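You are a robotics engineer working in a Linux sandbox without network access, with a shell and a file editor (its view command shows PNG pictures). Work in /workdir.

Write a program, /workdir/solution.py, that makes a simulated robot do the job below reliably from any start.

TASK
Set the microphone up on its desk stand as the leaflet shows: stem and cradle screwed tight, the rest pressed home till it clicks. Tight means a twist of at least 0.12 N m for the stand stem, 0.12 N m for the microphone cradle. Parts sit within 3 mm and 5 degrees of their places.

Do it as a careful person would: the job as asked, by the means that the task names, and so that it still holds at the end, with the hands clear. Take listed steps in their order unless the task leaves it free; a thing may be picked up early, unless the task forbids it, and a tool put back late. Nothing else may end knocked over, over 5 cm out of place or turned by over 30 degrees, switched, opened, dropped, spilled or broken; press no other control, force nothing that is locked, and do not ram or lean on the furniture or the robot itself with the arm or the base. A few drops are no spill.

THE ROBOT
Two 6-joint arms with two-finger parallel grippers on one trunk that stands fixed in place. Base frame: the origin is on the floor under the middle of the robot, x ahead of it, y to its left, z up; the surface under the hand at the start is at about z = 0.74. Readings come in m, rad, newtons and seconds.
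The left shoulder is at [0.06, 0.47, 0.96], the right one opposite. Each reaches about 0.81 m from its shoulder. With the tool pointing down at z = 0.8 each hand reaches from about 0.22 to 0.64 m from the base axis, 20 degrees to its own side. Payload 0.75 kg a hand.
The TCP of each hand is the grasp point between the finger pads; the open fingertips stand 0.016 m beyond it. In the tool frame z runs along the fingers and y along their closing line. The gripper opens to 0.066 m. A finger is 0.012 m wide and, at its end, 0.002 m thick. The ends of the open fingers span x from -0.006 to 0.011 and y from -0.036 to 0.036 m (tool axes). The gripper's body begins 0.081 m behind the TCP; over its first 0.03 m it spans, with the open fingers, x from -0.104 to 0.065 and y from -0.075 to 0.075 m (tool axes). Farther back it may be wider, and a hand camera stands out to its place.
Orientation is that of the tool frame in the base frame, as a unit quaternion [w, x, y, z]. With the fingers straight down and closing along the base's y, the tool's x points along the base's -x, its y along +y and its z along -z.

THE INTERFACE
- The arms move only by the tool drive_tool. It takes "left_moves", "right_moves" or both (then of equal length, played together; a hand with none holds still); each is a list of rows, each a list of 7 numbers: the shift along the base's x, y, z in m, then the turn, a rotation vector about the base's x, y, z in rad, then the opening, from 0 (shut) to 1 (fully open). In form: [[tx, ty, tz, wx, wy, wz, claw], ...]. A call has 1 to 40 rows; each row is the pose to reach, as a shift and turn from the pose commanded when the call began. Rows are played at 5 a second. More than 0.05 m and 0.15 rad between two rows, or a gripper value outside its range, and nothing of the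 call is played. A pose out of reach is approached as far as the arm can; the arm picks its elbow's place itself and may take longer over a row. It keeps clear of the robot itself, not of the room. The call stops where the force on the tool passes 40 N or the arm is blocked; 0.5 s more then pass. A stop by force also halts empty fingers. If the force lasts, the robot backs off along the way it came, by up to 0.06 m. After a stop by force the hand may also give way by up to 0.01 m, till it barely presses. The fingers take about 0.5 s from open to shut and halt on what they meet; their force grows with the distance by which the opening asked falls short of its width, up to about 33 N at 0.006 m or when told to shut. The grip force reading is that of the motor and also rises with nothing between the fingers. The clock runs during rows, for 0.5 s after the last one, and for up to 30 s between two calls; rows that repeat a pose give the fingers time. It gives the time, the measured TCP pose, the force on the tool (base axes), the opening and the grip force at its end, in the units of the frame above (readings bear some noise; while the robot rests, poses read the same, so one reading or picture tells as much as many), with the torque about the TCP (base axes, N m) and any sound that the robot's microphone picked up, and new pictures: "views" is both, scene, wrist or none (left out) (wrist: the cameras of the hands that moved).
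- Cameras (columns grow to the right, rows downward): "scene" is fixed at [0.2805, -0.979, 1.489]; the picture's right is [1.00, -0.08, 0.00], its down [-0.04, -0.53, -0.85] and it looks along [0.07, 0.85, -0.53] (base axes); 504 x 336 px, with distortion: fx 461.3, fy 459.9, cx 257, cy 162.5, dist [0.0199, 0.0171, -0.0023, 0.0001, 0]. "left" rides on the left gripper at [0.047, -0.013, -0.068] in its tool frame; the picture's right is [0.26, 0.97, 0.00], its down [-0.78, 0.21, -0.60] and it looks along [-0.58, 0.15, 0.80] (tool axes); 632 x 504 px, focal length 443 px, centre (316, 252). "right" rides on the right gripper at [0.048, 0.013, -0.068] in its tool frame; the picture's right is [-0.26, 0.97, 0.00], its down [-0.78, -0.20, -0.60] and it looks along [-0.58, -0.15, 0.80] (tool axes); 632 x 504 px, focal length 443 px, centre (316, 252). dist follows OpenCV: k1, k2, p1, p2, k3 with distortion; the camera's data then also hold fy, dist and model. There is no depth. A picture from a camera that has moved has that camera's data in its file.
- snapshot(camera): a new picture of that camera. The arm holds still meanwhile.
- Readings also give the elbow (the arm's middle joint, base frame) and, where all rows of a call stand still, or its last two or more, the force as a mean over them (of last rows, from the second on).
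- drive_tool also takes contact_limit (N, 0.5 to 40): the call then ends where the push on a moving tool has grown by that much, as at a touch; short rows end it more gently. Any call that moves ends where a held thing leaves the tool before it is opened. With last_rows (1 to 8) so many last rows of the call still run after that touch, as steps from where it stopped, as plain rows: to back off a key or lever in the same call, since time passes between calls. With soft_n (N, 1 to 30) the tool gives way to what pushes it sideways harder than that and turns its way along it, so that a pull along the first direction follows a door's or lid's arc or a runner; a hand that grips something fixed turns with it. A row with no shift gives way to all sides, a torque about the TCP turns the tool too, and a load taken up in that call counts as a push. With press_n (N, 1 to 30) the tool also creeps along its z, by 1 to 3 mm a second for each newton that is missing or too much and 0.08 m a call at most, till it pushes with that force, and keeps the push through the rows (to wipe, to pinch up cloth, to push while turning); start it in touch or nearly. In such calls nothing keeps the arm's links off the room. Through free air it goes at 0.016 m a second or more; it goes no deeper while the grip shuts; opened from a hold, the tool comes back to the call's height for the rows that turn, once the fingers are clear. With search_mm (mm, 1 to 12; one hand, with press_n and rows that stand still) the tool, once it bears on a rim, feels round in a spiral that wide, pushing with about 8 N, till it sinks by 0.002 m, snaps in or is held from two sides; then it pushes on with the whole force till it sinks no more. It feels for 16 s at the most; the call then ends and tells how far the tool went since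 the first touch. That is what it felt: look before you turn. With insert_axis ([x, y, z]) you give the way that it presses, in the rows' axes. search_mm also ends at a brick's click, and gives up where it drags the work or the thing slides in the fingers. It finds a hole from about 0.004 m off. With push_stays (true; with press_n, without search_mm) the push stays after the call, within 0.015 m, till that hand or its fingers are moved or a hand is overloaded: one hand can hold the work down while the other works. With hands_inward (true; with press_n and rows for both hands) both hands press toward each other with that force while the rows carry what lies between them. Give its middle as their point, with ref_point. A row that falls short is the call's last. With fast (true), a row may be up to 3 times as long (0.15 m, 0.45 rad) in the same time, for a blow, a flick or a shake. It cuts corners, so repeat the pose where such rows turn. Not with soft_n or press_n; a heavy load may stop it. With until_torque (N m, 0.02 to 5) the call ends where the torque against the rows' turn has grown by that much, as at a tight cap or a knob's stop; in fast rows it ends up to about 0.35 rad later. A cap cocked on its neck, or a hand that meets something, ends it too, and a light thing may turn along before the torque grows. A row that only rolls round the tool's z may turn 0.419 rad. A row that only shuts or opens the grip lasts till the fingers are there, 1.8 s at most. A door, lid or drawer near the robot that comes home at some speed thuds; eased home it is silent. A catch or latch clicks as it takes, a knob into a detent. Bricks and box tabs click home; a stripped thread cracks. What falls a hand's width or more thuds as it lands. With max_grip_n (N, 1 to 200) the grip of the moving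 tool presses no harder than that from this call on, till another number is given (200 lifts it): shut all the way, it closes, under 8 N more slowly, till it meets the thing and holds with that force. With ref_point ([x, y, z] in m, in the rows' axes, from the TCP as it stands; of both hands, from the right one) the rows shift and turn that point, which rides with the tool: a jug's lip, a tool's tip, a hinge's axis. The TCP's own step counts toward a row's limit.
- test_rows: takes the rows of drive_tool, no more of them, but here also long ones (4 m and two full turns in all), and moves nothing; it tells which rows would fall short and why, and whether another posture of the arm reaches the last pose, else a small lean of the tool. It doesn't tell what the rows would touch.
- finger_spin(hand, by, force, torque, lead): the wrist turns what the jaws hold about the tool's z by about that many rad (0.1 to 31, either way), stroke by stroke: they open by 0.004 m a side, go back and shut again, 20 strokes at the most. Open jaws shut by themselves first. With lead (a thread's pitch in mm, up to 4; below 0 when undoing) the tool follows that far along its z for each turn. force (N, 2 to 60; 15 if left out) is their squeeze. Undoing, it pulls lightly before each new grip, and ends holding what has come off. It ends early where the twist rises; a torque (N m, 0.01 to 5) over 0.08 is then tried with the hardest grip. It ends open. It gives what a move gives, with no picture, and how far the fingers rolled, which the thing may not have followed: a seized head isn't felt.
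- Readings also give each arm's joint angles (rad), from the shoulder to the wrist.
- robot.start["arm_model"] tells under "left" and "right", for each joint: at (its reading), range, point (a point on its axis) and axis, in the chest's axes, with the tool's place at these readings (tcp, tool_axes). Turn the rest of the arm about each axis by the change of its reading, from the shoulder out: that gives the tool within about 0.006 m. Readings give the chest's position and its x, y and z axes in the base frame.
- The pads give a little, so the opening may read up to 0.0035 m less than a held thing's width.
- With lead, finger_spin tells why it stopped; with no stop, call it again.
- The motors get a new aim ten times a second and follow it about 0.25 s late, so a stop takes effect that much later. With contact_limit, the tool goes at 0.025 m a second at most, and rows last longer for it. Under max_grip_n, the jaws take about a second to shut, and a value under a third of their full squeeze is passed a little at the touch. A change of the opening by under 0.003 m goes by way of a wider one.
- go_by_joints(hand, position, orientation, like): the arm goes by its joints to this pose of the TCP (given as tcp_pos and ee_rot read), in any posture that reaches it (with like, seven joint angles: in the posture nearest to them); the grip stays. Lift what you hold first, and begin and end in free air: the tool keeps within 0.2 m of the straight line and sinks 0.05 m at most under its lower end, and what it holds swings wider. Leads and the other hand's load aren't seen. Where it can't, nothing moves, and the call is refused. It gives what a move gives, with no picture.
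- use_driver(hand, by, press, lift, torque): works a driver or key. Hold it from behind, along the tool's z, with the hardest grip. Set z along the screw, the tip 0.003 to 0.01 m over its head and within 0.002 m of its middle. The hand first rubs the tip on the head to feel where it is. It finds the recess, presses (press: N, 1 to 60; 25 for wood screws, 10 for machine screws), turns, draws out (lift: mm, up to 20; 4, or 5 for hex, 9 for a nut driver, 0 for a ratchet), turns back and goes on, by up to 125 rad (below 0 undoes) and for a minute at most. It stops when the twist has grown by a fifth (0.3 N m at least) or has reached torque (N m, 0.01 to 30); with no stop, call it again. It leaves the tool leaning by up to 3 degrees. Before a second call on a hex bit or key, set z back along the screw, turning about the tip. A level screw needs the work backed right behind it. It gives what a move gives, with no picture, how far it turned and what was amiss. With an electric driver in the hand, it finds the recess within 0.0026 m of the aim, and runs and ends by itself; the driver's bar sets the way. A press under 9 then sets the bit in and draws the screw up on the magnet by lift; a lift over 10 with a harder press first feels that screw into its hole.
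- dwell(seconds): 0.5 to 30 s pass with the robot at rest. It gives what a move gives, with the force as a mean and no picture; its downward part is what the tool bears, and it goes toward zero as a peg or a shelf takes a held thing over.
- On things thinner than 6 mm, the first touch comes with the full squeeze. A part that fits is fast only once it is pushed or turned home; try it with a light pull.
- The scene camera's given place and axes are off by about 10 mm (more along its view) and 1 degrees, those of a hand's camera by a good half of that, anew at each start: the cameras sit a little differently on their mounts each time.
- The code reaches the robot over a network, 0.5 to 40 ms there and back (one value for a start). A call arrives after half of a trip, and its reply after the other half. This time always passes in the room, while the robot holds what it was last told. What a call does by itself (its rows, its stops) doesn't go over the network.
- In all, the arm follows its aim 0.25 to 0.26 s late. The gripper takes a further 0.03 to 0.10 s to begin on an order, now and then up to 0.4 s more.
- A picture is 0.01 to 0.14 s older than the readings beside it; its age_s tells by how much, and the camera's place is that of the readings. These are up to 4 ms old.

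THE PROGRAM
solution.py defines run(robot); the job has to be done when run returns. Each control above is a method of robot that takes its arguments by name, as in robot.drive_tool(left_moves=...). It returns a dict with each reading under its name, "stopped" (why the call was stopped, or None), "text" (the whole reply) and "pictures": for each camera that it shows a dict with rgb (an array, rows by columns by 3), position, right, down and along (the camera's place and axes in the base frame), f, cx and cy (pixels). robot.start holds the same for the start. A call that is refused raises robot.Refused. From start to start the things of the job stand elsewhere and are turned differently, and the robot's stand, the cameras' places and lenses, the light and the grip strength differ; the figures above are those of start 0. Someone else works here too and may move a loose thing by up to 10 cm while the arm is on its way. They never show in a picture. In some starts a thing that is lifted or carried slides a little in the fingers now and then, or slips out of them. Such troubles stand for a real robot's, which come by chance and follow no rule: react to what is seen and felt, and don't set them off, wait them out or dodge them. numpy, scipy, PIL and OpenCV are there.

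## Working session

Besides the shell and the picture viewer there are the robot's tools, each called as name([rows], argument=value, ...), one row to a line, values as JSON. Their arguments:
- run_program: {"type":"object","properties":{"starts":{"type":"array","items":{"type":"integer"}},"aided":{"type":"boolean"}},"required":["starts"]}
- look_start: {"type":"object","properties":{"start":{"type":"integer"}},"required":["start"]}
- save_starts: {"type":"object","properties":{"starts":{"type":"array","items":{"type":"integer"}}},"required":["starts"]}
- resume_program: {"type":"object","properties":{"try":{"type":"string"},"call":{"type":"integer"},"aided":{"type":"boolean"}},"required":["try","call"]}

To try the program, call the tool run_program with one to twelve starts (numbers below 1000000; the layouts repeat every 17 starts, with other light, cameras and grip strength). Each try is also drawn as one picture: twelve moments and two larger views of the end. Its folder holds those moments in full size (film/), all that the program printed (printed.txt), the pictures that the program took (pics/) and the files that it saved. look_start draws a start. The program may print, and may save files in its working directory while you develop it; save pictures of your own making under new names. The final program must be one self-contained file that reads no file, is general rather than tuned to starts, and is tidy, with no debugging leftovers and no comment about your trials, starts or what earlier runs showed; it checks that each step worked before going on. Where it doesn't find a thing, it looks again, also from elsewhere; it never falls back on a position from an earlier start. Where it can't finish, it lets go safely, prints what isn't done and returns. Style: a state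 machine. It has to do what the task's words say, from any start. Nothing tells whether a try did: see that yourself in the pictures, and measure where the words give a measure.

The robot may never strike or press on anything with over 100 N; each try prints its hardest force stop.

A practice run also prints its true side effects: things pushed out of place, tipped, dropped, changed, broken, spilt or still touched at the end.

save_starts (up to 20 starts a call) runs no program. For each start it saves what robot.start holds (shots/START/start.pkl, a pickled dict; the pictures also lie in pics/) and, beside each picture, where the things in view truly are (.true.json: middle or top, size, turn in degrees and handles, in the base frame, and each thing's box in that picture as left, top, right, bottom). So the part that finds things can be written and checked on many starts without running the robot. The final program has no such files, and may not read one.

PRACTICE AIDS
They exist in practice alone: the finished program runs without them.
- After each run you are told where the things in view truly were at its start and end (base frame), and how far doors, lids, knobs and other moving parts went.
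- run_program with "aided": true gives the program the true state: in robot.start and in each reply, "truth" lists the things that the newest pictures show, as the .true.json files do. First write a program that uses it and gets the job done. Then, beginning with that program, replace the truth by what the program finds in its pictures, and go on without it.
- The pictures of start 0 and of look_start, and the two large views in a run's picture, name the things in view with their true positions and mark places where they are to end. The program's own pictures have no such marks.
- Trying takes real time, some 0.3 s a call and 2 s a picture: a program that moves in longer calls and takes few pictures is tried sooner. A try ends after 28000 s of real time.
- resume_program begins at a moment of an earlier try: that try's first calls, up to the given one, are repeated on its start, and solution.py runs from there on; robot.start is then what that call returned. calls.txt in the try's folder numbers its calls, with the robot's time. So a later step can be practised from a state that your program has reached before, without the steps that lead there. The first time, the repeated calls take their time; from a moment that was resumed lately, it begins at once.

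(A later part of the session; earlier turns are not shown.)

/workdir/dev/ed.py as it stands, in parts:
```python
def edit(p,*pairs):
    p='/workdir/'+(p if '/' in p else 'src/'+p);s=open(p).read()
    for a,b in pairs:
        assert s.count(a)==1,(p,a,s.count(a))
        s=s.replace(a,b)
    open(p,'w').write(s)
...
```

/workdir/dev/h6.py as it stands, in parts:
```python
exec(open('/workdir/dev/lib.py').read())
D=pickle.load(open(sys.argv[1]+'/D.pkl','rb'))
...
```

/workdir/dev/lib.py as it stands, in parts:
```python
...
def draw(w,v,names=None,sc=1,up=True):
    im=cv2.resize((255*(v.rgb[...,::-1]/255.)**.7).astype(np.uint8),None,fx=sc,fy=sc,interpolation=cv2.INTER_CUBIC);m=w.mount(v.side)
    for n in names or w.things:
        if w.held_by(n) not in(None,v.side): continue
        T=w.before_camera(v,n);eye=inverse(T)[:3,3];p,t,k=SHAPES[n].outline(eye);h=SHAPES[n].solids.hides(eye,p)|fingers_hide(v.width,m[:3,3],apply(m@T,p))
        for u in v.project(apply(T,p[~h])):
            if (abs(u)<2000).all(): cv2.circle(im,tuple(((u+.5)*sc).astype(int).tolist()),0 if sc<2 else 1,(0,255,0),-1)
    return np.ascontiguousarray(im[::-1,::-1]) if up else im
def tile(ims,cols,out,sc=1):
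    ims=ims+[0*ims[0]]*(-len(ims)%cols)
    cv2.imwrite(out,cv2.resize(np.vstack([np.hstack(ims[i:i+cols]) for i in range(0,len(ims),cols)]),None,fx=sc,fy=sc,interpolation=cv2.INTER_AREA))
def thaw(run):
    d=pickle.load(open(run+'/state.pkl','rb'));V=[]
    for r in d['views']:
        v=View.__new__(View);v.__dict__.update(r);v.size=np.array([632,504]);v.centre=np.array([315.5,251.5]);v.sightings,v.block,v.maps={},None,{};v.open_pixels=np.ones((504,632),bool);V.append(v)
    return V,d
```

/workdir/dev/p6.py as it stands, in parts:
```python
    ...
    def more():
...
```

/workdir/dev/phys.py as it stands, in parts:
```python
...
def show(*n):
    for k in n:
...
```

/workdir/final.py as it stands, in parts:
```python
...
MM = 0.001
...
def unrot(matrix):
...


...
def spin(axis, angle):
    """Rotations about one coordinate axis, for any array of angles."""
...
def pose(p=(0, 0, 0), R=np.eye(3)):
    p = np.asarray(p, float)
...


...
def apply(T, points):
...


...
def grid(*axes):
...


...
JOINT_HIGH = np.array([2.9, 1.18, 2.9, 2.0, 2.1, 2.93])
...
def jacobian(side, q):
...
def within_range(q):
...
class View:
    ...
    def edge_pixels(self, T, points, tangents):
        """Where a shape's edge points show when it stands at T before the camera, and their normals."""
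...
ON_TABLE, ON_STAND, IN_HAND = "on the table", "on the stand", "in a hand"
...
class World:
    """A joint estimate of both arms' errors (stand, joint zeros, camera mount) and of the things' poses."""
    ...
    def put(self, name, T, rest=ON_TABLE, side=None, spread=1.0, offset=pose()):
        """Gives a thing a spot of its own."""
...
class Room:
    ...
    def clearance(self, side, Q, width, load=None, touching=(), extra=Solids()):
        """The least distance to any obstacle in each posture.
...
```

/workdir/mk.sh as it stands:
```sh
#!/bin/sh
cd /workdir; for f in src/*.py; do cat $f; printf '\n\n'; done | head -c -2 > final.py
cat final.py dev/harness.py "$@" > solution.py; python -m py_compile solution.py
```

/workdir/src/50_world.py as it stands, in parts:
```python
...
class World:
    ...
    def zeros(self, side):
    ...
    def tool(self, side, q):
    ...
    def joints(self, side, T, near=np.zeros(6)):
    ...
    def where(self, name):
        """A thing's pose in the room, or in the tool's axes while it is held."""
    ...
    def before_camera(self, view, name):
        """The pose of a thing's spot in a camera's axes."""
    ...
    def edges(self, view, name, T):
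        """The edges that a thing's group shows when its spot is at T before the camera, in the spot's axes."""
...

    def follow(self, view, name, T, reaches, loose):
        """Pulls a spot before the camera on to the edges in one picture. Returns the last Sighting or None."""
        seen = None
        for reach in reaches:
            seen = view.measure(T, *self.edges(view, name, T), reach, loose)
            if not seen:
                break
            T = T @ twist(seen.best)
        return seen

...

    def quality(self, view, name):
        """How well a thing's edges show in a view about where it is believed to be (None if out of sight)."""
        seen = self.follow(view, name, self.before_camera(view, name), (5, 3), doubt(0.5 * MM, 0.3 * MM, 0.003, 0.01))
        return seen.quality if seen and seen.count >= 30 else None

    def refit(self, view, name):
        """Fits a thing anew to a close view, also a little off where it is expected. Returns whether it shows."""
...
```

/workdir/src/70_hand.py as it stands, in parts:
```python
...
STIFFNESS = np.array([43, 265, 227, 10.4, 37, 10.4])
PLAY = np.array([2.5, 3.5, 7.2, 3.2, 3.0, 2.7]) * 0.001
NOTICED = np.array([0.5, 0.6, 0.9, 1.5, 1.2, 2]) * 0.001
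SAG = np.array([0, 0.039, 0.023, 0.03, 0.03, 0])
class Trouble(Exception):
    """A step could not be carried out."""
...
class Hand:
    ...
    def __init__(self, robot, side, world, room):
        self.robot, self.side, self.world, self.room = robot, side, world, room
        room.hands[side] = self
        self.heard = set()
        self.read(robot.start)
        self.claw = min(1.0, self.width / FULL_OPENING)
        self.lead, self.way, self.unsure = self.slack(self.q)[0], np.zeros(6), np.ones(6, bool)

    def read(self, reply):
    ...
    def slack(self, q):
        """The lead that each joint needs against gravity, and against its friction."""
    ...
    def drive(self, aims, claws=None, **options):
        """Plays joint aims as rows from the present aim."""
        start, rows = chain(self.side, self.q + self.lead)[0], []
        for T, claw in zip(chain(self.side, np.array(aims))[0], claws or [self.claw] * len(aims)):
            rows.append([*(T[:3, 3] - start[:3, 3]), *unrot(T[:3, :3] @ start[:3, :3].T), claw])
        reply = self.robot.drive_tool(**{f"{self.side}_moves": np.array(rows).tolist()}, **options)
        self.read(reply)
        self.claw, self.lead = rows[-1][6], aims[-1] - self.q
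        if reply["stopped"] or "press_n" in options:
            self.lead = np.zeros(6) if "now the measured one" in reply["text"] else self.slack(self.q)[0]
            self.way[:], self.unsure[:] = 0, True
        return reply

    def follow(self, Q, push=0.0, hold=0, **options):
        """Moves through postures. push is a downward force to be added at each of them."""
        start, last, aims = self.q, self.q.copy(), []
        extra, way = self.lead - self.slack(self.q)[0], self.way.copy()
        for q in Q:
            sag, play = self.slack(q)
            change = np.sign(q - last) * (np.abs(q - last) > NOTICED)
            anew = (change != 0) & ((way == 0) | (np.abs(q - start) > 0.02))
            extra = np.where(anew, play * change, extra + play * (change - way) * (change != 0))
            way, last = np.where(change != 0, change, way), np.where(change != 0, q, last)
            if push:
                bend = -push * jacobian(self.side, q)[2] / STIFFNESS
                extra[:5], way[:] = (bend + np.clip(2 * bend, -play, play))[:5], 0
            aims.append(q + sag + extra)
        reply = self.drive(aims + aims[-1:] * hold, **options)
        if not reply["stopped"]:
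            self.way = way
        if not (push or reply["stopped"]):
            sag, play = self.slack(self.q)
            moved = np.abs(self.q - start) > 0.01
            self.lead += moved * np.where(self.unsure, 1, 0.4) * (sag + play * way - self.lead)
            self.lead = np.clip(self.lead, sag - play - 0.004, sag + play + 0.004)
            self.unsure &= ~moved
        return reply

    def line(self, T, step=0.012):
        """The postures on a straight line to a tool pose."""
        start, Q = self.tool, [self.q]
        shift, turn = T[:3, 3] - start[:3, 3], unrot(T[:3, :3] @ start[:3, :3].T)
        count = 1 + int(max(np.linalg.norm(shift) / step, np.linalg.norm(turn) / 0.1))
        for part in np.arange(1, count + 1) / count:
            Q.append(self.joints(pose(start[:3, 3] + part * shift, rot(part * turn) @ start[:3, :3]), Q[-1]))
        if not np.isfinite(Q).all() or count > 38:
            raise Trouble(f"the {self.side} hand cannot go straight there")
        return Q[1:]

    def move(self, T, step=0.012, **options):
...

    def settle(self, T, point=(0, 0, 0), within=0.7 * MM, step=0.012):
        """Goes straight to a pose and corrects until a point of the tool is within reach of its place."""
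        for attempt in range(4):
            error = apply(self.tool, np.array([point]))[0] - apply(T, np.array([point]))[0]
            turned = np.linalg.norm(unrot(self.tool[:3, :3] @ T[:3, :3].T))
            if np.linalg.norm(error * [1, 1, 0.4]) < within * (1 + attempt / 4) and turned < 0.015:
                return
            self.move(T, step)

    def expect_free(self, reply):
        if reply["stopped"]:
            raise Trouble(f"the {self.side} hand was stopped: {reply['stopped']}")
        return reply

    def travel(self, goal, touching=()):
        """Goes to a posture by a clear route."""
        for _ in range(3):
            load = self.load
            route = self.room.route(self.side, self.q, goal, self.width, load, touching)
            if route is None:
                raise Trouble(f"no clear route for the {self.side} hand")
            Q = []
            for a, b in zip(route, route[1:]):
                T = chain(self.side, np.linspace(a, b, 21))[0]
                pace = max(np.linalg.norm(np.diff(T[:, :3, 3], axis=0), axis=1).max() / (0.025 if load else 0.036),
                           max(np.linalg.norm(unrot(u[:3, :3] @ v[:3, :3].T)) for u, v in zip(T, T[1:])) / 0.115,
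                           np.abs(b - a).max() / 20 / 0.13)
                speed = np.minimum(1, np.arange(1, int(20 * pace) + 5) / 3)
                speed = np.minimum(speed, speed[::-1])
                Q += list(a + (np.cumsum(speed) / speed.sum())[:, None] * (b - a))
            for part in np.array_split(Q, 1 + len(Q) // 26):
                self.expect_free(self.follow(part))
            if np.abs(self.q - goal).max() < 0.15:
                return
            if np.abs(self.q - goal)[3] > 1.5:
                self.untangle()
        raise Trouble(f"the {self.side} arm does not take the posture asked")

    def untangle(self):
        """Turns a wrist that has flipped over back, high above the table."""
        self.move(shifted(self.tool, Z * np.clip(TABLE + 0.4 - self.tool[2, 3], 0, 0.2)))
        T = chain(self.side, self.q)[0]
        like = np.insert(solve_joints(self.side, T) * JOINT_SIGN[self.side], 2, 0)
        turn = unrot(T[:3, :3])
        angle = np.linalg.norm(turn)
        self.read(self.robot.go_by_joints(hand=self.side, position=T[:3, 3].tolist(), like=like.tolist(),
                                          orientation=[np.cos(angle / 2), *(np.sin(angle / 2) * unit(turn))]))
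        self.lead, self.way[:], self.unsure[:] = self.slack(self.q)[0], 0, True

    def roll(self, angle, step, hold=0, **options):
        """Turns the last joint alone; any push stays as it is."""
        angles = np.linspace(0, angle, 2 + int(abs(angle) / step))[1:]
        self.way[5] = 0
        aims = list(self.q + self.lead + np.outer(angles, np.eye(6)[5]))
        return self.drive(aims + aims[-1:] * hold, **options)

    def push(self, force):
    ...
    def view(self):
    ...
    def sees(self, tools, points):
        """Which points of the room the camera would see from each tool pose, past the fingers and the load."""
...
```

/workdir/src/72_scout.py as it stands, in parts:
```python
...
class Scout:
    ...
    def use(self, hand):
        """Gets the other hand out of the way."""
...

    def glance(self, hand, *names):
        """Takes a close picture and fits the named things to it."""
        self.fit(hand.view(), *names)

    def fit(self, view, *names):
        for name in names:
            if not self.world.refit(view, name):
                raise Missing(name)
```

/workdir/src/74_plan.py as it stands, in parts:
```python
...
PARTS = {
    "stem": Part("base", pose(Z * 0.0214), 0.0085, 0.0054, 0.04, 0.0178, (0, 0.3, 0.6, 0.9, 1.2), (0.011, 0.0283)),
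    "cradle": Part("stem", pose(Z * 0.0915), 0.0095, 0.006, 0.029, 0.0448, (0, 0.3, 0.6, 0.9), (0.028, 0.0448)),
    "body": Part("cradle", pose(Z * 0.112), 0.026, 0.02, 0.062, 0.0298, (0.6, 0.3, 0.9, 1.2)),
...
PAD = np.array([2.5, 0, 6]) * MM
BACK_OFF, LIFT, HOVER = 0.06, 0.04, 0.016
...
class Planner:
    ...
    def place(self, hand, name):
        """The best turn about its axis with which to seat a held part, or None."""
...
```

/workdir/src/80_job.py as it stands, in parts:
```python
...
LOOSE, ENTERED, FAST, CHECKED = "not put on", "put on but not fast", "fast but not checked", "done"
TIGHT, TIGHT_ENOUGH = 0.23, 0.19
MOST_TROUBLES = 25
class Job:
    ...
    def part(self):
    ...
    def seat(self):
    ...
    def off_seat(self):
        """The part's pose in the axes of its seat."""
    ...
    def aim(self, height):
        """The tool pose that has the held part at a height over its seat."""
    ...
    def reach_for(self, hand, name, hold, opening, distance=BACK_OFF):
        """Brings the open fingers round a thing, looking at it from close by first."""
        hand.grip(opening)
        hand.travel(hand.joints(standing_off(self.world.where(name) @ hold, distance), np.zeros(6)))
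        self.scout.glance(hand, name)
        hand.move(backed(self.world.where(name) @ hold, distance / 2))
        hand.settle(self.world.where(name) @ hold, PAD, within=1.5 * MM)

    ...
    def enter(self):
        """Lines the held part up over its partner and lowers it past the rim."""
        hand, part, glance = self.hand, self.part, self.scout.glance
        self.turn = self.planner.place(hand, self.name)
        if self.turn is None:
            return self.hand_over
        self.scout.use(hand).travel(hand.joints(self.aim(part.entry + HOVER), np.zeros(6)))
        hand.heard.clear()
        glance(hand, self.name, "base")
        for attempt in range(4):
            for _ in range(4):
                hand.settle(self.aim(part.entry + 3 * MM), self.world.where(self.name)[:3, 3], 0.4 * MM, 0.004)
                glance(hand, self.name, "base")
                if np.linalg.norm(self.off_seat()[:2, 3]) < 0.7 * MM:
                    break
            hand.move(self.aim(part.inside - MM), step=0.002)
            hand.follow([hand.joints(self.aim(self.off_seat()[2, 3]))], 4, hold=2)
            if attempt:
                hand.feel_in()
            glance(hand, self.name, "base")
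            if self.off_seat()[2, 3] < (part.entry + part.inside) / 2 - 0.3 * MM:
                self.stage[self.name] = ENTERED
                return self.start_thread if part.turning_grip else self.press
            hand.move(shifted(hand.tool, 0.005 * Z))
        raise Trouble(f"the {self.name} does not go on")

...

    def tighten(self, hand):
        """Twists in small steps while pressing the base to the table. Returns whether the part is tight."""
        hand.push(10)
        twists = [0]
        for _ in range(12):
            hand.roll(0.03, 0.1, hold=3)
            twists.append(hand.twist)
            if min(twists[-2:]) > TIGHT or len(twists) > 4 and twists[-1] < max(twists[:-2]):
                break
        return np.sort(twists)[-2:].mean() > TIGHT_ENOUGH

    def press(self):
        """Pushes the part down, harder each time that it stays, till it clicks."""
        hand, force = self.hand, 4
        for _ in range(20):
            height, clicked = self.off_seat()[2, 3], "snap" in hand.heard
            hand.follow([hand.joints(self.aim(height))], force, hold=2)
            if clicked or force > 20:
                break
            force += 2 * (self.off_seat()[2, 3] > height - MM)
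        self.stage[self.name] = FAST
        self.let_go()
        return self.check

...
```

```bash
cd /workdir && grep -v "move err" runs/029_start11/log.txt | cut -c1-190 | tail -62
```

```text
== 180 t309 start_thread cradle right
     follow F4 Fz 6.2 off[ 1.  -1.   6.6]
== 184 t316 screw cradle right
  v43 c187 r cradle q0.41/191 d[-0.9 -0.8 -0.8][0.2 0.  0. ]
  v44 c190 r cradle q0.41/183 d[ 0.2 -0.   0.1][-0.2  0.   0. ] base q0.60/95 d[ 0.4 -0.8 -0.1][-0.1  0.1  0. ] off[-0.1 -0.2  6.1] l0.1
     grip w0.0418
     roll 2.90 q6 2.65 tw 0.039 Fz 11.9
  v45 c199 r cradle q0.44/181 d[-0.   0.1 -0.7][0. 0. 0.] base q0.56/103 d[-0.  -0.1 -0. ][0. 0. 0.] off[-0.1 -0.   5.4] l0.1
     grip w0.0429
     roll 2.90 q6 2.64 tw 0.052 Fz 15.6
  v46 c210 r cradle q0.43/183 d[ 0.1 -0.1 -0.6][0. 0. 0.] base q0.60/85 d[0.2 0.  0.1][0. 0. 0.] off[-0.1 -0.1  4.7] l0.1
     grip w0.0424
     roll 2.90 q6 2.64 tw 0.061 Fz 10.1
  v47 c219 r cradle q0.42/183 d[ 0.1  0.  -0.6][0. 0. 0.] base q0.61/118 d[-0.   0.1  0. ][0. 0. 0.] off[-0.1 -0.1  4.1] l0.0
     grip w0.0429
     roll 2.90 q6 2.65 tw 0.047 Fz 16.0
  v48 c229 r cradle q0.43/181 d[-0.   0.3 -0.6][0. 0. 0.] base q0.60/95 d[-0.3  0.   0. ][0. 0. 0.] off[-0.1 -0.1  3.4] l0.1
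     grip w0.0426
     roll 2.90 q6 2.64 tw 0.099 Fz 8.3
  v49 c239 r cradle q0.43/183 d[-0.  -0.2 -0.8][-0.1  0.   0. ] base q0.58/118 d[ 0.3 -0.2 -0.1][0. 0. 0.] off[-0.2  0.   2.6] l0.1
     grip w0.0426
     roll 2.90 q6 2.65 tw 0.091 Fz 12.0
  v50 c250 r cradle q0.43/183 d[-0.1  0.2 -0.5][0.1 0.  0. ] base q0.55/108 d[-0.3  0.   0.1][0. 0. 0.] off[-0.1  0.   2. ] l0.1
     grip w0.0429
     roll 2.90 q6 2.64 tw 0.085 Fz 7.6
  v51 c259 r cradle q0.43/181 d[ 0.  -0.6 -0.9][0. 0. 0.] base q0.59/87 d[ 0.5 -0.1 -0.2][0. 0. 0.] off[-0.1 -0.   1.3] l0.0
     grip w0.0424
     roll 2.90 q6 2.64 tw 0.056 Fz 11.2
  v52 c269 r cradle q0.42/183 d[ 0.2  0.2 -0.5][-0.1  0.   0. ] base q0.57/112 d[-0.2  0.3  0.2][0. 0. 0.] off[-0.1 -0.1  0.6] l0.1
     grip w0.0429
     roll 2.90 q6 2.64 tw 0.072 Fz 14.3
  v53 c277 r cradle q0.44/183 d[-0.1 -0.1 -0.7][0. 0. 0.] base q0.58/119 d[ 0.1 -0.2 -0. ][0. 0. 0.] off[-0.1  0.1 -0.1] l0.1
     grip w0.0421
  ! 282 stopped in row 18 (right hand): the torque grew by the amount asked; the commanded pose is now the measured one None
     roll 2.90 q6 1.44 tw -0.115 Fz 2.7
     roll 0.03 q6 1.44 tw 0.084 Fz 9.4
     roll 0.03 q6 1.47 tw 0.146 Fz 11.7
     roll 0.03 q6 1.49 tw 0.152 Fz 11.3
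     roll 0.03 q6 1.52 tw 0.175 Fz 8.4
     roll 0.03 q6 1.56 tw 0.184 Fz 10.4
     roll 0.03 q6 1.58 tw 0.155 Fz 9.2
  v54 c293 r cradle q0.44/180 d[-0.   0.2 -0.4][0. 0. 0.] base q0.64/70 d[-0.1 -0.1 -0. ][0. 0. 0.] off[-0.2  0.2 -0.5] l0.1
     grip w0.0429
  ! 298 stopped in row 3 (right hand): the torque grew by the amount asked; the commanded pose is now the measured one None
     roll 2.90 q6 -0.13 tw -0.177 Fz 1.9
     roll 0.03 q6 -0.13 tw 0.058 Fz 9.9
     roll 0.03 q6 -0.11 tw 0.185 Fz 10.2
     roll 0.03 q6 -0.08 tw 0.189 Fz 5.6
     roll 0.03 q6 -0.05 tw 0.209 Fz 4.1
     roll 0.03 q6 -0.02 tw 0.247 Fz 4.7
     roll 0.03 q6 0.01 tw 0.240 Fz 5.8
== 308 t532 check cradle right
  v55 c313 r base q0.51/301 d[ 0.3 -1.5 -0.3][-0.1 -0.1  0. ] cradle q0.44/204 d[-1.2 -1.  -1. ][0.1 0.  0. ] off[ 0.   0.1 -1.2] l0.2
  v56 c313 r base q0.52/328 d[0.8 0.5 0.1][ 0.   0.  -0.5] cradle q0.47/218 d[ 0.4 -0.7  0.8][0.  0.2 0. ] off[-0.1 -0.3 -0.5] l0.2
== 313 t541 pick body right
  v57 c317 r body q0.50/211 d[1.1 0.7 0.7][0. 0. 0.]
  v58 c320 r body q0.43/166 d[-0.   0.7 -0.3][ 0.2 -0.1  0. ]
     grip w0.0291
  v59 c324 r body q0.38/160 d[ 0.4 -0.7  0.5][0.4 0.  0. ]
== 324 t558 enter body right
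  v60 c326 r body q0.39/160 d[-0.  -0.  -0.1][-0.1  0.1  0. ] base None off[ 0.7  0.4 42.4] l0.3
== 326 t563 recover body right the base is not where it was
```

```bash
cd /workdir && cat dev/ed.py && cat > /tmp/e1.py <<'EOF'
exec(open('/workdir/dev/ed.py').read())
f='/workdir/src/70_hand.py'
s=open(f).read()
a=s.index('    def follow(self'); b=s.index('    def line(self')
s=s[:a]+'''    def follow(self, Q, push=0.0, hold=0, **options):
        """Moves through postures. push is a downward force to be added at each of them."""
        start, last, way, aims = self.q, self.q, np.zeros(6), []
        for q in Q:
            sag, play = self.slack(q)
            moved = np.abs(q - last) > NOTICED
            way, last = np.where(moved, np.sign(q - last), way), np.where(moved, q, last)
            bend = -push * jacobian(self.side, q)[2] / STIFFNESS
            aims.append(q + sag + bend + play * np.clip(way + 2 * bend / play, -1, 1))
        reply = self.drive(aims + aims[-1:] * hold, **options)
        if not (push or reply["stopped"]):
            moved = (self.q - start) * way > 0.003
            self.lead += moved * np.where(self.unsure, 1, 0.4) * (sag + play * way - self.lead)
            self.lead = np.clip(self.lead, sag - play - 0.008, sag + play + 0.008)
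            self.unsure &= ~moved
        return reply

'''+s[b:]
a=s.index('    def settle(self'); b=s.index('    def expect_free')
s=s[:a]+'''    def settle(self, T, point=(0, 0, 0), within=MM, step=0.012):
        """Goes straight to a pose and corrects until a point of the tool is within reach of its place."""
        for attempt in range(8):
            error = apply(self.tool, np.array([point]))[0] - apply(T, np.array([point]))[0]
            turned = np.linalg.norm(unrot(self.tool[:3, :3] @ T[:3, :3].T))
            if np.linalg.norm(error * [1, 1, 0.35]) < within * (1 + attempt / 10) and turned < 0.025:
                return
            self.move(T, step, hold=1)

'''+s[b:]
open(f,'w').write(s)
edit(f,('PLAY = np.array([2.5, 3.5, 7.2, 3.2, 3.0, 2.7])','PLAY = np.array([2.3, 3.5, 6, 2, 2, 2])'),
 ('NOTICED = np.array([0.5, 0.6, 0.9, 1.5, 1.2, 2])','NOTICED = np.array([0.7, 1.5, 1.5, 2, 2, 2])'),
 ('self.lead, self.way, self.unsure = self.slack(self.q)[0], np.zeros(6), np.ones(6, bool)','self.lead, self.unsure = self.slack(self.q)[0], np.ones(6, bool)'),
 ('''            self.lead = np.zeros(6) if "now the measured one" in reply["text"] else self.slack(self.q)[0]
            self.way[:], self.unsure[:] = 0, True
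''','''            self.lead, self.unsure[:] = self.slack(self.q)[0] * ("now the measured one" not in reply["text"]), True
'''),
 ('self.lead, self.way[:], self.unsure[:] = self.slack(self.q)[0], 0, True','self.lead, self.unsure[:] = self.slack(self.q)[0], True'),
 ('        self.way[5] = 0\n',''))
f='/workdir/src/72_scout.py'
edit(f,('''    def glance(self''','''    def peek(self, hand, T, name, points):
        """Looks at points of a thing from the clear pose nearest to a tool pose that has them in view."""
        shift = self.random.normal(size=(3000, 3)) * self.random.uniform(0, 0.06, (3000, 1))
        pitch, yaw = self.random.uniform(-0.1, 0.7, 3000), self.random.normal(size=3000) * 0.15
        tools = pose(T[:3, 3] + shift, spin(2, yaw) @ T[:3, :3] @ spin(1, pitch))
        Q = hand.joints(tools, hand.joints(T, np.zeros(6)))
        score = hand.sees(tools, points).mean(1) - 3 * np.linalg.norm(shift, axis=1) - 0.4 * np.hypot(pitch, yaw)
        best = np.argsort(np.where(within_range(Q) & (Q[:, 2] > 0.5), -score, 9))[:400]
        clear = self.room.clearance(hand.side, Q[best], hand.width, hand.load) > 0.015
        if not clear.any():
            raise Trouble(f"the {name} cannot be looked at")
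        hand.travel(Q[best[clear][0]])
        self.glance(hand, name)

    def glance(self'''),
('''        for name in names:
            if not self.world.refit(view, name):''','''        for name in names:
            if (name == names[0] or self.world.in_view(view, name)) and not self.world.refit(view, name):'''),
('"""Takes a close picture and fits the named things to it."""','"""Takes a close picture and fits a thing to it, and the others named if they are in view."""'))
f='/workdir/src/50_world.py'
edit(f,('''    def quality(self''','''    def in_view(self, view, name):
        T = self.before_camera(view, name)
        pixels, _, usable = view.edge_pixels(T, *self.edges(view, name, T)[:2])
        return (usable & ((pixels > 8) & (pixels < view.size - 8)).all(1)).sum() >= 40

    def quality(self'''))
f='/workdir/src/74_plan.py'
edit(f,('pose(Z * 0.0915)','pose(Z * 0.0908)'),('0.0095, 0.006,','0.0102, 0.0067,'),('pose(Z * 0.0214), 0.0085, 0.0054','pose(Z * 0.021), 0.0089, 0.0058'))
f='/workdir/src/80_job.py'
s=open(f).read()
a=s.index('    def tighten(self'); b=s.index('    def press(self')
s=s[:a]+'''    def tighten(self, hand):
        """Twists in small steps, pressing the base to the table, till the twist is ample or grows no more."""
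        hand.push(10)
        twists = []
        while len(twists) < 16 and hand.q[5] < JOINT_HIGH[5] - 0.05:
            hand.roll(0.04, 0.1, hold=3)
            twists.append(hand.twist)
            if np.mean(twists[-2:]) > AMPLE_TWIST or len(twists) > 6 and np.mean(twists[-2:]) < np.mean(twists[-6:-3]):
                break
        return len(twists) > 1 and np.sort(twists)[-2:].mean() > TIGHT_TWIST

'''+s[b:]
open(f,'w').write(s)
edit(f,('TIGHT, TIGHT_ENOUGH = 0.23, 0.19','TIGHT_TWIST, AMPLE_TWIST = 0.2, 0.29'),
('''        self.scout.use(hand).travel(hand.joints(self.aim(part.entry + HOVER), np.zeros(6)))
        hand.heard.clear()
        glance(hand, self.name, "base")
''','''        mouth = apply(self.seat(), grid([-0.012, 0.012], [-0.012, 0.012], part.entry + np.array([-0.02, -0.01, 0])))
        self.scout.peek(self.scout.use(hand), self.aim(part.entry + HOVER), "base", mouth)
        hand.travel(hand.joints(self.aim(part.entry + HOVER)))
        hand.heard.clear()
        glance(hand, self.name, "base")
'''),
('''            for _ in range(4):
                hand.settle(self.aim(part.entry + 3 * MM), self.world.where(self.name)[:3, 3], 0.4 * MM, 0.004)
                glance(hand, self.name, "base")
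                if np.linalg.norm(self.off_seat()[:2, 3]) < 0.7 * MM:
''','''            for _ in range(3):
                hand.settle(self.aim(part.entry + 4 * MM), self.world.where(self.name)[:3, 3], 0.8 * MM, 0.004)
                glance(hand, self.name, "base")
                if np.linalg.norm(self.off_seat()[:2, 3]) < 1.2 * MM:
'''),
('hand.settle(self.world.where(name) @ hold, PAD, within=1.5 * MM)','hand.settle(self.world.where(name) @ hold, PAD, within=2 * MM)'))
EOF
python /tmp/e1.py && ./mk.sh
```

```text
def edit(p,*pairs):
    p='/workdir/'+(p if '/' in p else 'src/'+p);s=open(p).read()
    for a,b in pairs:
        assert s.count(a)==1,(p,a,s.count(a))
        s=s.replace(a,b)
    open(p,'w').write(s)
def between(p,a,b):
    s=open('/workdir/'+(p if '/' in p else 'src/'+p)).read();i=s.index(a);return s[i:s.index(b,i) if b else None]Traceback (most recent call last):
  File "/tmp/e1.py", line 35, in <module>
    edit(f,('PLAY = np.array([2.5, 3.5, 7.2, 3.2, 3.0, 2.7])','PLAY = np.array([2.3, 3.5, 6, 2, 2, 2])'),
    ~~~~^^^^^^^^^^^^^^^^^^^^^^^^^^^^^^^^^^^^^^^^^^^^^^^^^^^^^^^^^^^^^^^^^^^^^^^^^^^^^^^^^^^^^^^^^^^^^^^^^
     ('NOTICED = np.array([0.5, 0.6, 0.9, 1.5, 1.2, 2])','NOTICED = np.array([0.7, 1.5, 1.5, 2, 2, 2])'),
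     ^^^^^^^^^^^^^^^^^^^^^^^^^^^^^^^^^^^^^^^^^^^^^^^^^^^^^^^^^^^^^^^^^^^^^^^^^^^^^^^^^^^^^^^^^^^^^^^^^^^^
    ...<5 lines>...
     ('self.lead, self.way[:], self.unsure[:] = self.slack(self.q)[0], 0, True','self.lead, self.unsure[:] = self.slack(self.q)[0], True'),
     ^^^^^^^^^^^^^^^^^^^^^^^^^^^^^^^^^^^^^^^^^^^^^^^^^^^^^^^^^^^^^^^^^^^^^^^^^^^^^^^^^^^^^^^^^^^^^^^^^^^^^^^^^^^^^^^^^^^^^^^^^^^^^^^^^^^^^^
     ('        self.way[5] = 0\n',''))
     ^^^^^^^^^^^^^^^^^^^^^^^^^^^^^^^^^
  File "<string>", line 2, in edit
FileNotFoundError: [Errno 2] No such file or directory: '/workdir//workdir/src/70_hand.py'
```

run_program(starts=[11])

```text
start 11: the program ran to its end; ended at 698 s after 577 calls; force stops 0; side effects: none; picture: runs/034_start11/film.png
truly, at the start (base frame, m): stand stem middle [0.336, -0.196, 0.78], turned 71.0 degrees; microphone cradle middle [0.588, -0.213, 0.763], turned -63.0 degrees; microphone body middle [0.444, -0.204, 0.799], turned -64.0 degrees; mesh grille middle [0.575, 0.025, 0.766], turned -119.0 degrees; pop shield middle [0.447, 0.076, 0.869], turned -7.0 degrees; shield holder middle [0.447, 0.076, 0.752], turned -7.0 degrees; new valve middle [0.45, 0.22, 0.791], turned -90.0 degrees; stand base middle [0.44, -0.078, 0.758], turned -90.0 degrees; valve holder middle [0.45, 0.22, 0.751], turned -90.0 degrees; milky valve middle [0.456, 0.369, 0.828], turned -90.0 degrees; preamp gain knob middle [0.413, 0.331, 0.764], turned to -140.0 degrees (shut -140.0, open 140.0); valve guard middle [0.456, 0.395, 0.859], turned -90.0 degrees; cassette album middle [0.435, -0.435, 0.774], turned -22.0 degrees; valve middle [0.456, 0.421, 0.828], turned -90.0 degrees
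truly, at the end (base frame, m): stand stem middle [0.336, -0.196, 0.78], turned 71.0 degrees; microphone cradle middle [0.588, -0.213, 0.763], turned -63.0 degrees; microphone body middle [0.444, -0.204, 0.799], turned -64.0 degrees; mesh grille middle [0.575, 0.025, 0.766], turned -119.0 degrees; pop shield middle [0.447, 0.076, 0.869], turned -7.0 degrees; stand base middle [0.44, -0.078, 0.758], turned -90.0 degrees; valve guard middle [0.456, 0.395, 0.859], turned -90.0 degrees; thumb nut middle [0.456, 0.327, 0.892], turned -90.0 degrees; shield holder middle [0.447, 0.076, 0.752], turned -7.0 degrees; valve middle [0.456, 0.421, 0.828], turned -90.0 degrees; milky valve middle [0.456, 0.369, 0.828], turned -90.0 degrees; leaflet middle [0.768, -0.063, 0.873], turned -89.0 degrees; new valve middle [0.45, 0.22, 0.791], turned -90.0 degrees; preamp gain knob middle [0.413, 0.331, 0.764], turned to -140.0 degrees (shut -140.0, open 140.0); valve preamp middle [0.48, 0.395, 0.817], turned -90.0 degrees; valve holder middle [0.45, 0.22, 0.751], turned -90.0 degrees
truly, parts that move: preamp gain knob turns from -140 (shut) to 140 (open) degrees: -140 at the start, -140 to -140 on the way, -140 at the end
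0 0 far 1.60/1.23 down 1.18/1.62 fix1 1.31/1.38 fix2 1.24/1.19 in 1.38/2.22
0 1 far 1.51/1.76 down 1.52/1.53 fix1 1.04/1.20 fix2 1.20/1.64 in 1.42/1.66
0 2 far 1.32/1.50 down 1.14/2.02 fix1 1.41/2.04 fix2 1.39/1.52 in 1.55/1.43
0 3 far 1.28/1.20 down 1.26/1.46 fix1 1.22/1.36 fix2 0.94/1.30 in 1.72/2.18
0.6 0 far 1.42/1.13 down 1.22/1.97 fix1 1.07/1.42 fix2 1.16/1.25 in 1.55/1.37
0.6 1 far 1.42/1.22 down 1.57/1.23 fix1 1.13/0.94 fix2 0.93/0.87 in 1.22/1.14
0.6 2 far 1.47/1.15 down 1.28/1.84 fix1 1.25/1.46 fix2 1.37/1.17 in 1.33/1.47
0.6 3 far 1.82/1.30 down 0.85/1.55 fix1 1.19/1.72 fix2 1.33/1.77 in 1.39/1.65
577 calls, cpu 2 ['not put on', 'not put on', 'not put on', 'not put on', 'not put on']
```

```bash
cd /workdir && cp bak/src_a/* src/ && cat > dev/ed.py <<'EOF'
def _p(p): return p if p[0]=='/' else '/workdir/'+(p if '/' in p else 'src/'+p)
def edit(p,*pairs):
    p=_p(p);s=open(p).read()
    for a,b in pairs:
        assert s.count(a)==1,(p,a,s.count(a))
        s=s.replace(a,b)
    open(p,'w').write(s)
def between(p,a,b):
    s=open(_p(p)).read();i=s.index(a);return s[i:s.index(b,i) if b else None]
def swap(p,a,b,new): edit(p,(between(p,a,b),new))
EOF
python /tmp/e1.py && ./mk.sh && echo ok
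```

```text
ok
```

run_program(starts=[11])

```text
start 11: the program ran to its end; ended at 571 s after 322 calls; force stops 0; side effects: none; picture: runs/035_start11/film.png
truly, at the start (base frame, m): stand stem middle [0.336, -0.196, 0.78], turned 71.0 degrees; microphone cradle middle [0.588, -0.213, 0.763], turned -63.0 degrees; microphone body middle [0.444, -0.204, 0.799], turned -64.0 degrees; mesh grille middle [0.575, 0.025, 0.766], turned -119.0 degrees; pop shield middle [0.447, 0.076, 0.869], turned -7.0 degrees; shield holder middle [0.447, 0.076, 0.752], turned -7.0 degrees; new valve middle [0.45, 0.22, 0.791], turned -90.0 degrees; stand base middle [0.44, -0.078, 0.758], turned -90.0 degrees; valve holder middle [0.45, 0.22, 0.751], turned -90.0 degrees; milky valve middle [0.456, 0.369, 0.828], turned -90.0 degrees; preamp gain knob middle [0.413, 0.331, 0.764], turned to -140.0 degrees (shut -140.0, open 140.0); valve guard middle [0.456, 0.395, 0.859], turned -90.0 degrees; cassette album middle [0.435, -0.435, 0.774], turned -22.0 degrees; valve middle [0.456, 0.421, 0.828], turned -90.0 degrees
truly, at the end (base frame, m): stand stem middle [0.44, -0.069, 0.801], turned 12.0 degrees; microphone cradle middle [0.44, -0.069, 0.854], turned -127.0 degrees; microphone body middle [0.44, -0.069, 0.91], turned -93.0 degrees; mesh grille middle [0.547, -0.028, 0.766], turned -119.0 degrees; pop shield middle [0.447, 0.076, 0.869], turned -7.0 degrees; shield holder middle [0.447, 0.076, 0.752], turned -7.0 degrees; new valve middle [0.45, 0.22, 0.791], turned -90.0 degrees; valve holder middle [0.45, 0.22, 0.751], turned -90.0 degrees; stand base middle [0.44, -0.077, 0.758], turned -90.0 degrees; leaflet middle [0.768,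 -0.063, 0.873], turned -89.0 degrees; thumb nut middle [0.456, 0.327, 0.892], turned -90.0 degrees; preamp gain knob middle [0.413, 0.331, 0.764], turned to -140.0 degrees (shut -140.0, open 140.0); milky valve middle [0.456, 0.369, 0.828], turned -90.0 degrees; valve preamp middle [0.48, 0.395, 0.817], turned -90.0 degrees; valve guard middle [0.456, 0.395, 0.859], turned -90.0 degrees; valve middle [0.456, 0.421, 0.828], turned -90.0 degrees
truly, parts that move: preamp gain knob turns from -140 (shut) to 140 (open) degrees: -140 at the start, -140 to -140 on the way, -140 at the end; brown mailer left lid wing turns from 90 (shut) to 0 (open) degrees: 0 at the start, 0 to 0 on the way, 0 at the end; brown mailer left back ear turns from 90 (shut) to 0 (open) degrees: 0 at the start, 0 to 0 on the way, 0 at the end; brown mailer left inner wall turns from 90 (shut) to 0 (open) degrees: 0 at the start, 0 to 0 on the way, 0 at the end; brown mailer left wall top turns from 90 (shut) to 0 (open) degrees: 0 at the start, 0 to 0 on the way, 0 at the end; brown mailer left outer wall turns from 90 (shut) to 0 (open) degrees: -0 at the start, -0 to -0 on the way, -0 at the end; brown mailer lid turns from 90 (shut) to 0 (open) degrees: -0 at the start, -0 to -0 on the way, -0 at the end; brown mailer back wall turns from 90 (shut) to 0 (open) degrees: -0 at the start, -0 to -0 on the way, -0 at the end
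trouble: the grille is not where it was
322 calls, cpu 25 ['done', 'done', 'done', 'not put on', 'not put on']
```

```bash
cd /workdir && cut -c1-170 runs/035_start11/log.txt | awk '/pick body/{f=1} f||/roll 0.0|^==|!/'
```

```text
== 0 t0 survey None None
== 33 t65 pick stem None
== 47 t100 enter stem right
== 58 t111 start_thread stem right
== 62 t118 screw stem right
  ! 121 stopped in row 25 (right hand): the torque grew by the amount asked; the commanded pose is now the measured one None
     roll 0.04 q6 0.88 tw 0.113 Fz 7.2
     roll 0.04 q6 0.93 tw 0.133 Fz 6.7
     roll 0.04 q6 0.96 tw 0.172 Fz 7.5
     roll 0.04 q6 1.00 tw 0.218 Fz 7.8
     roll 0.04 q6 1.04 tw 0.205 Fz 6.5
     roll 0.04 q6 1.08 tw 0.243 Fz 8.5
     roll 0.04 q6 1.14 tw 0.046 Fz 4.9
== 132 t244 check stem right
== 137 t251 pick cradle right
== 148 t264 enter cradle right
== 159 t278 start_thread cradle right
== 163 t284 screw cradle right
  ! 261 stopped in row 28 (right hand): the torque grew by the amount asked; the commanded pose is now the measured one None
     roll 0.04 q6 2.42 tw 0.121 Fz 7.7
     roll 0.04 q6 2.45 tw 0.138 Fz 7.4
     roll 0.04 q6 2.49 tw 0.138 Fz 7.7
     roll 0.04 q6 2.53 tw 0.118 Fz 8.4
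     roll 0.04 q6 2.57 tw 0.143 Fz 10.2
     roll 0.04 q6 2.61 tw 0.163 Fz 10.0
     roll 0.04 q6 2.65 tw 0.197 Fz 7.9
     roll 0.04 q6 2.69 tw 0.205 Fz 11.3
     roll 0.04 q6 2.73 tw 0.232 Fz 7.3
     roll 0.04 q6 2.77 tw 0.227 Fz 7.1
     roll 0.04 q6 2.81 tw 0.202 Fz 6.5
     roll 0.04 q6 2.85 tw 0.270 Fz 9.5
     roll 0.04 q6 2.88 tw 0.246 Fz 7.3
== 278 t500 check cradle right
== 283 t508 pick body right
  v55 c287 r body q0.52/209 d[-0.4 -0.7  0.5][0. 0. 0.]
  v56 c290 r body q0.44/167 d[-0.1  0.3 -0.1][0. 0. 0.]
     grip w0.0291
  v57 c295 r body q0.38/161 d[ 0.3 -0.8  0.4][0.2 0.4 0. ]
== 295 t526 enter body right
  v58 c297 r base q0.44/228 d[-1.   0.6  0.7][0.  0.1 0. ]
  v59 c299 r body q0.40/161 d[-0.1 -0.1 -0.1][-0.1  0.   0. ] base None off[ 0.4  0.3 41.5] l0.2
  v60 c301 r body q0.40/161 d[ 0.  0. -0.][0. 0. 0.] base None off[-0.1  0.2 30.8] l0.3
     follow F4 Fz 2.9 off[ 1.6 -1.7 16.5]
  v61 c304 r body q0.38/160 d[ 0.3  0.3 -0. ][ 0.3 -0.3  0. ] base None off[ 1.5 -1.3 16.5] l0.4
== 304 t538 press body right
     follow F4 Fz 1.9 off[ 3.2 -3.1  8.2]
     follow F4 Fz 2.9 off[ 2.9 -3.3  1. ]
  ! 307 None snap
     follow F4 Fz 8.3 off[ 1.2 -1.4 -0.7]
     follow F4 Fz 8.4 off[ 0.7 -1.2 -0.9]
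== 311 t547 check body right
  v62 c316 r base q0.48/504 d[ 0.   0.2 -0.8][0. 0. 0.] body q0.46/185 d[ 0.1 -0.4 -0.1][0. 0. 0.] off[ 0.3 -0.4  0.1] l0.1
  v63 c316 r base q0.45/425 d[-0.6 -0.8  0.1][ 0.   0.1 -0.3] body q0.41/179 d[-0.3 -0.1  0.5][0. 0. 0.] off[0.7 0.1 0.5] l0.1
== 316 t556 pick grille right
  v64 c322 l grille None
== 322 t571 recover grille right the grille is not where it was
```

```bash
cd /workdir && ls runs/035_start11 runs/035_start11/film; tail -22 runs/035_start11/calls.txt | cut -c1-150; python mont.py m1.png 4 0.6 0 runs/035_start11/ov/05[5-9].jpg runs/035_start11/ov/06[2-4].jpg
```

```text
runs/035_start11:
calls.txt
film
film.png
log.txt
ov
pics
printed.txt
solution.py
state.pkl

runs/035_start11/film:
00_0s.png
01_24s.png
02_49s.png
03_91s.png
04_117s.png
05_151s.png
06_184s.png
07_242s.png
08_304s.png
09_378s.png
10_477s.png
11_571s.png
301 535.0 s snapshot
302 536.8 s drive_tool
303 537.9 s drive_tool
304 538.0 s snapshot
305 539.2 s drive_tool
306 540.3 s drive_tool
307 541.5 s drive_tool
308 542.6 s drive_tool
309 543.8 s drive_tool
310 544.9 s drive_tool
311 546.7 s drive_tool
312 547.8 s drive_tool
313 550.6 s drive_tool
314 550.7 s snapshot
315 555.5 s drive_tool
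316 555.5 s snapshot
317 559.1 s drive_tool
318 562.4 s drive_tool
319 563.4 s drive_tool
320 567.3 s drive_tool
321 571.1 s drive_tool
322 571.1 s snapshot
```

View /workdir/runs/035_start11/film.png

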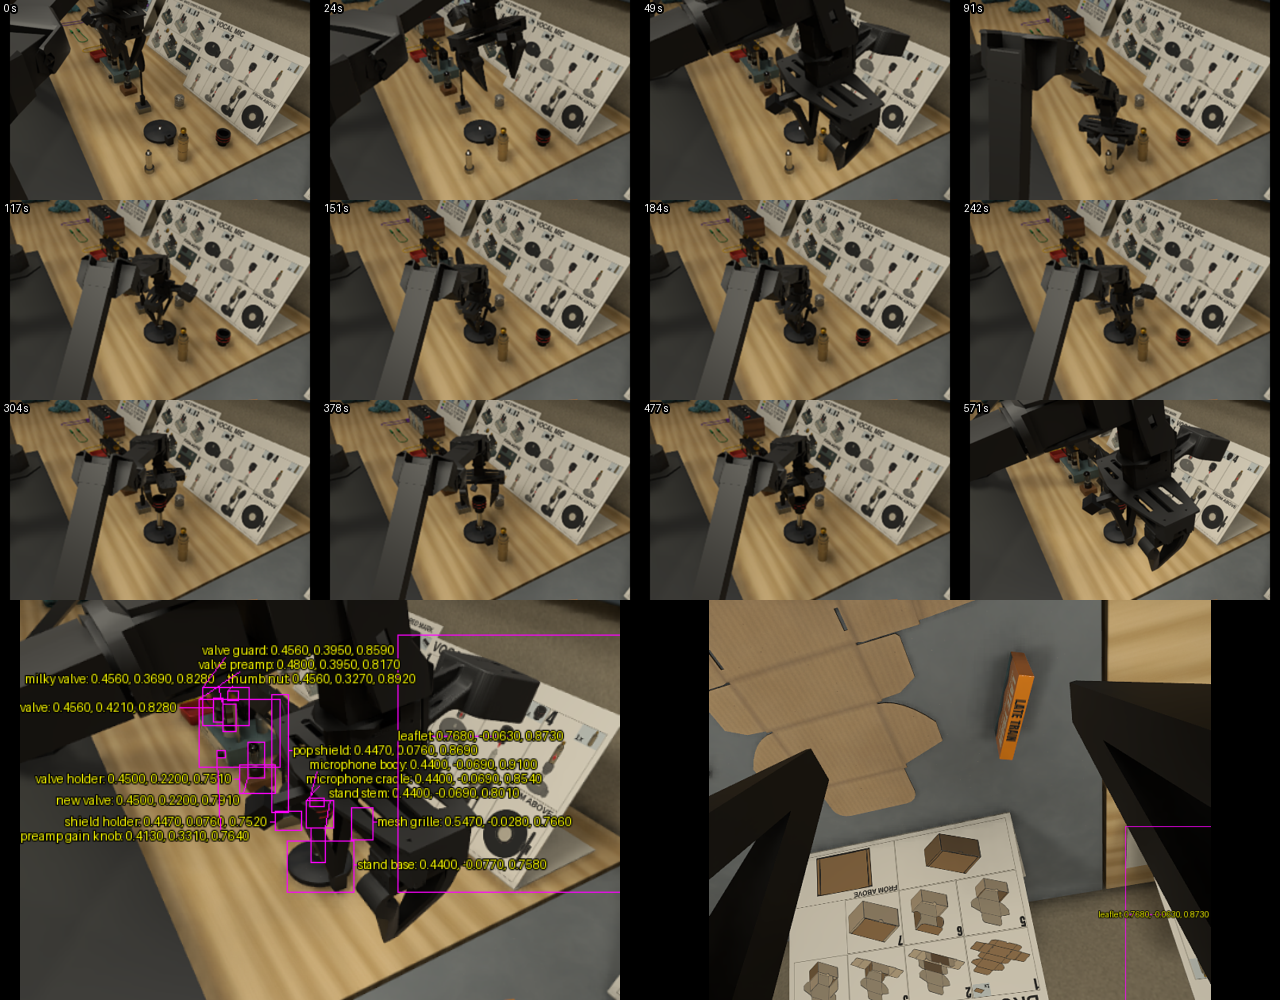

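View /workdir/m1.png

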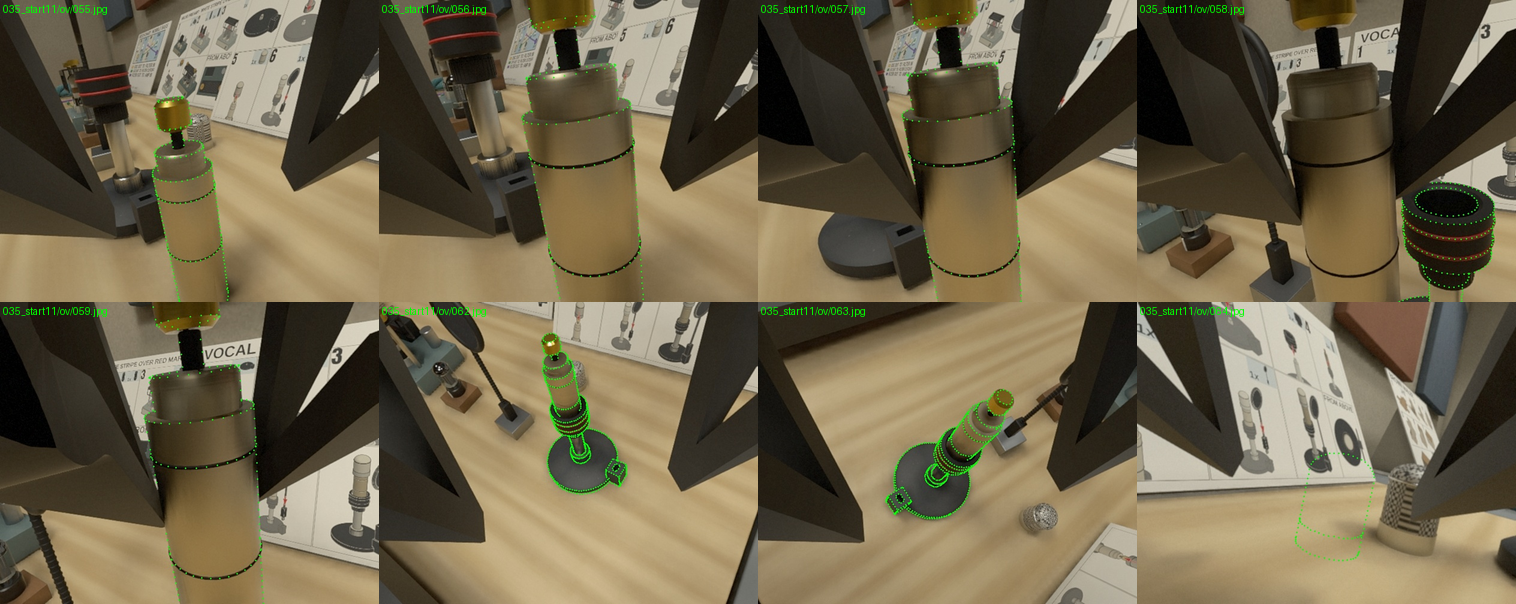

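```bash
cd /workdir && export OMP_NUM_THREADS=1 OPENBLAS_NUM_THREADS=1; cat > dev/show.py <<'EOF'
# show.py run cols scale views... : all things (final estimates) drawn in the views
exec(open('/workdir/dev/lib.py').read())
V,d=thaw(sys.argv[1]);w=World();w.x=d['x'].copy();w.mounts=d['mounts']
for n,T in d['things'].items():
    if T[2,3]>.5: w.put(n,T,ON_STAND)
ims=[]
for k in sys.argv[4:]:
    im=draw(w,V[int(k)]);cv2.putText(im,k,(5,25),0,.8,(0,255,255),2);ims.append(im)
tile(ims,int(sys.argv[2]),'/workdir/m1.png',float(sys.argv[3]))
EOF
python dev/show.py runs/035_start11 2 .8 63 64
```

```text
(no output)
```

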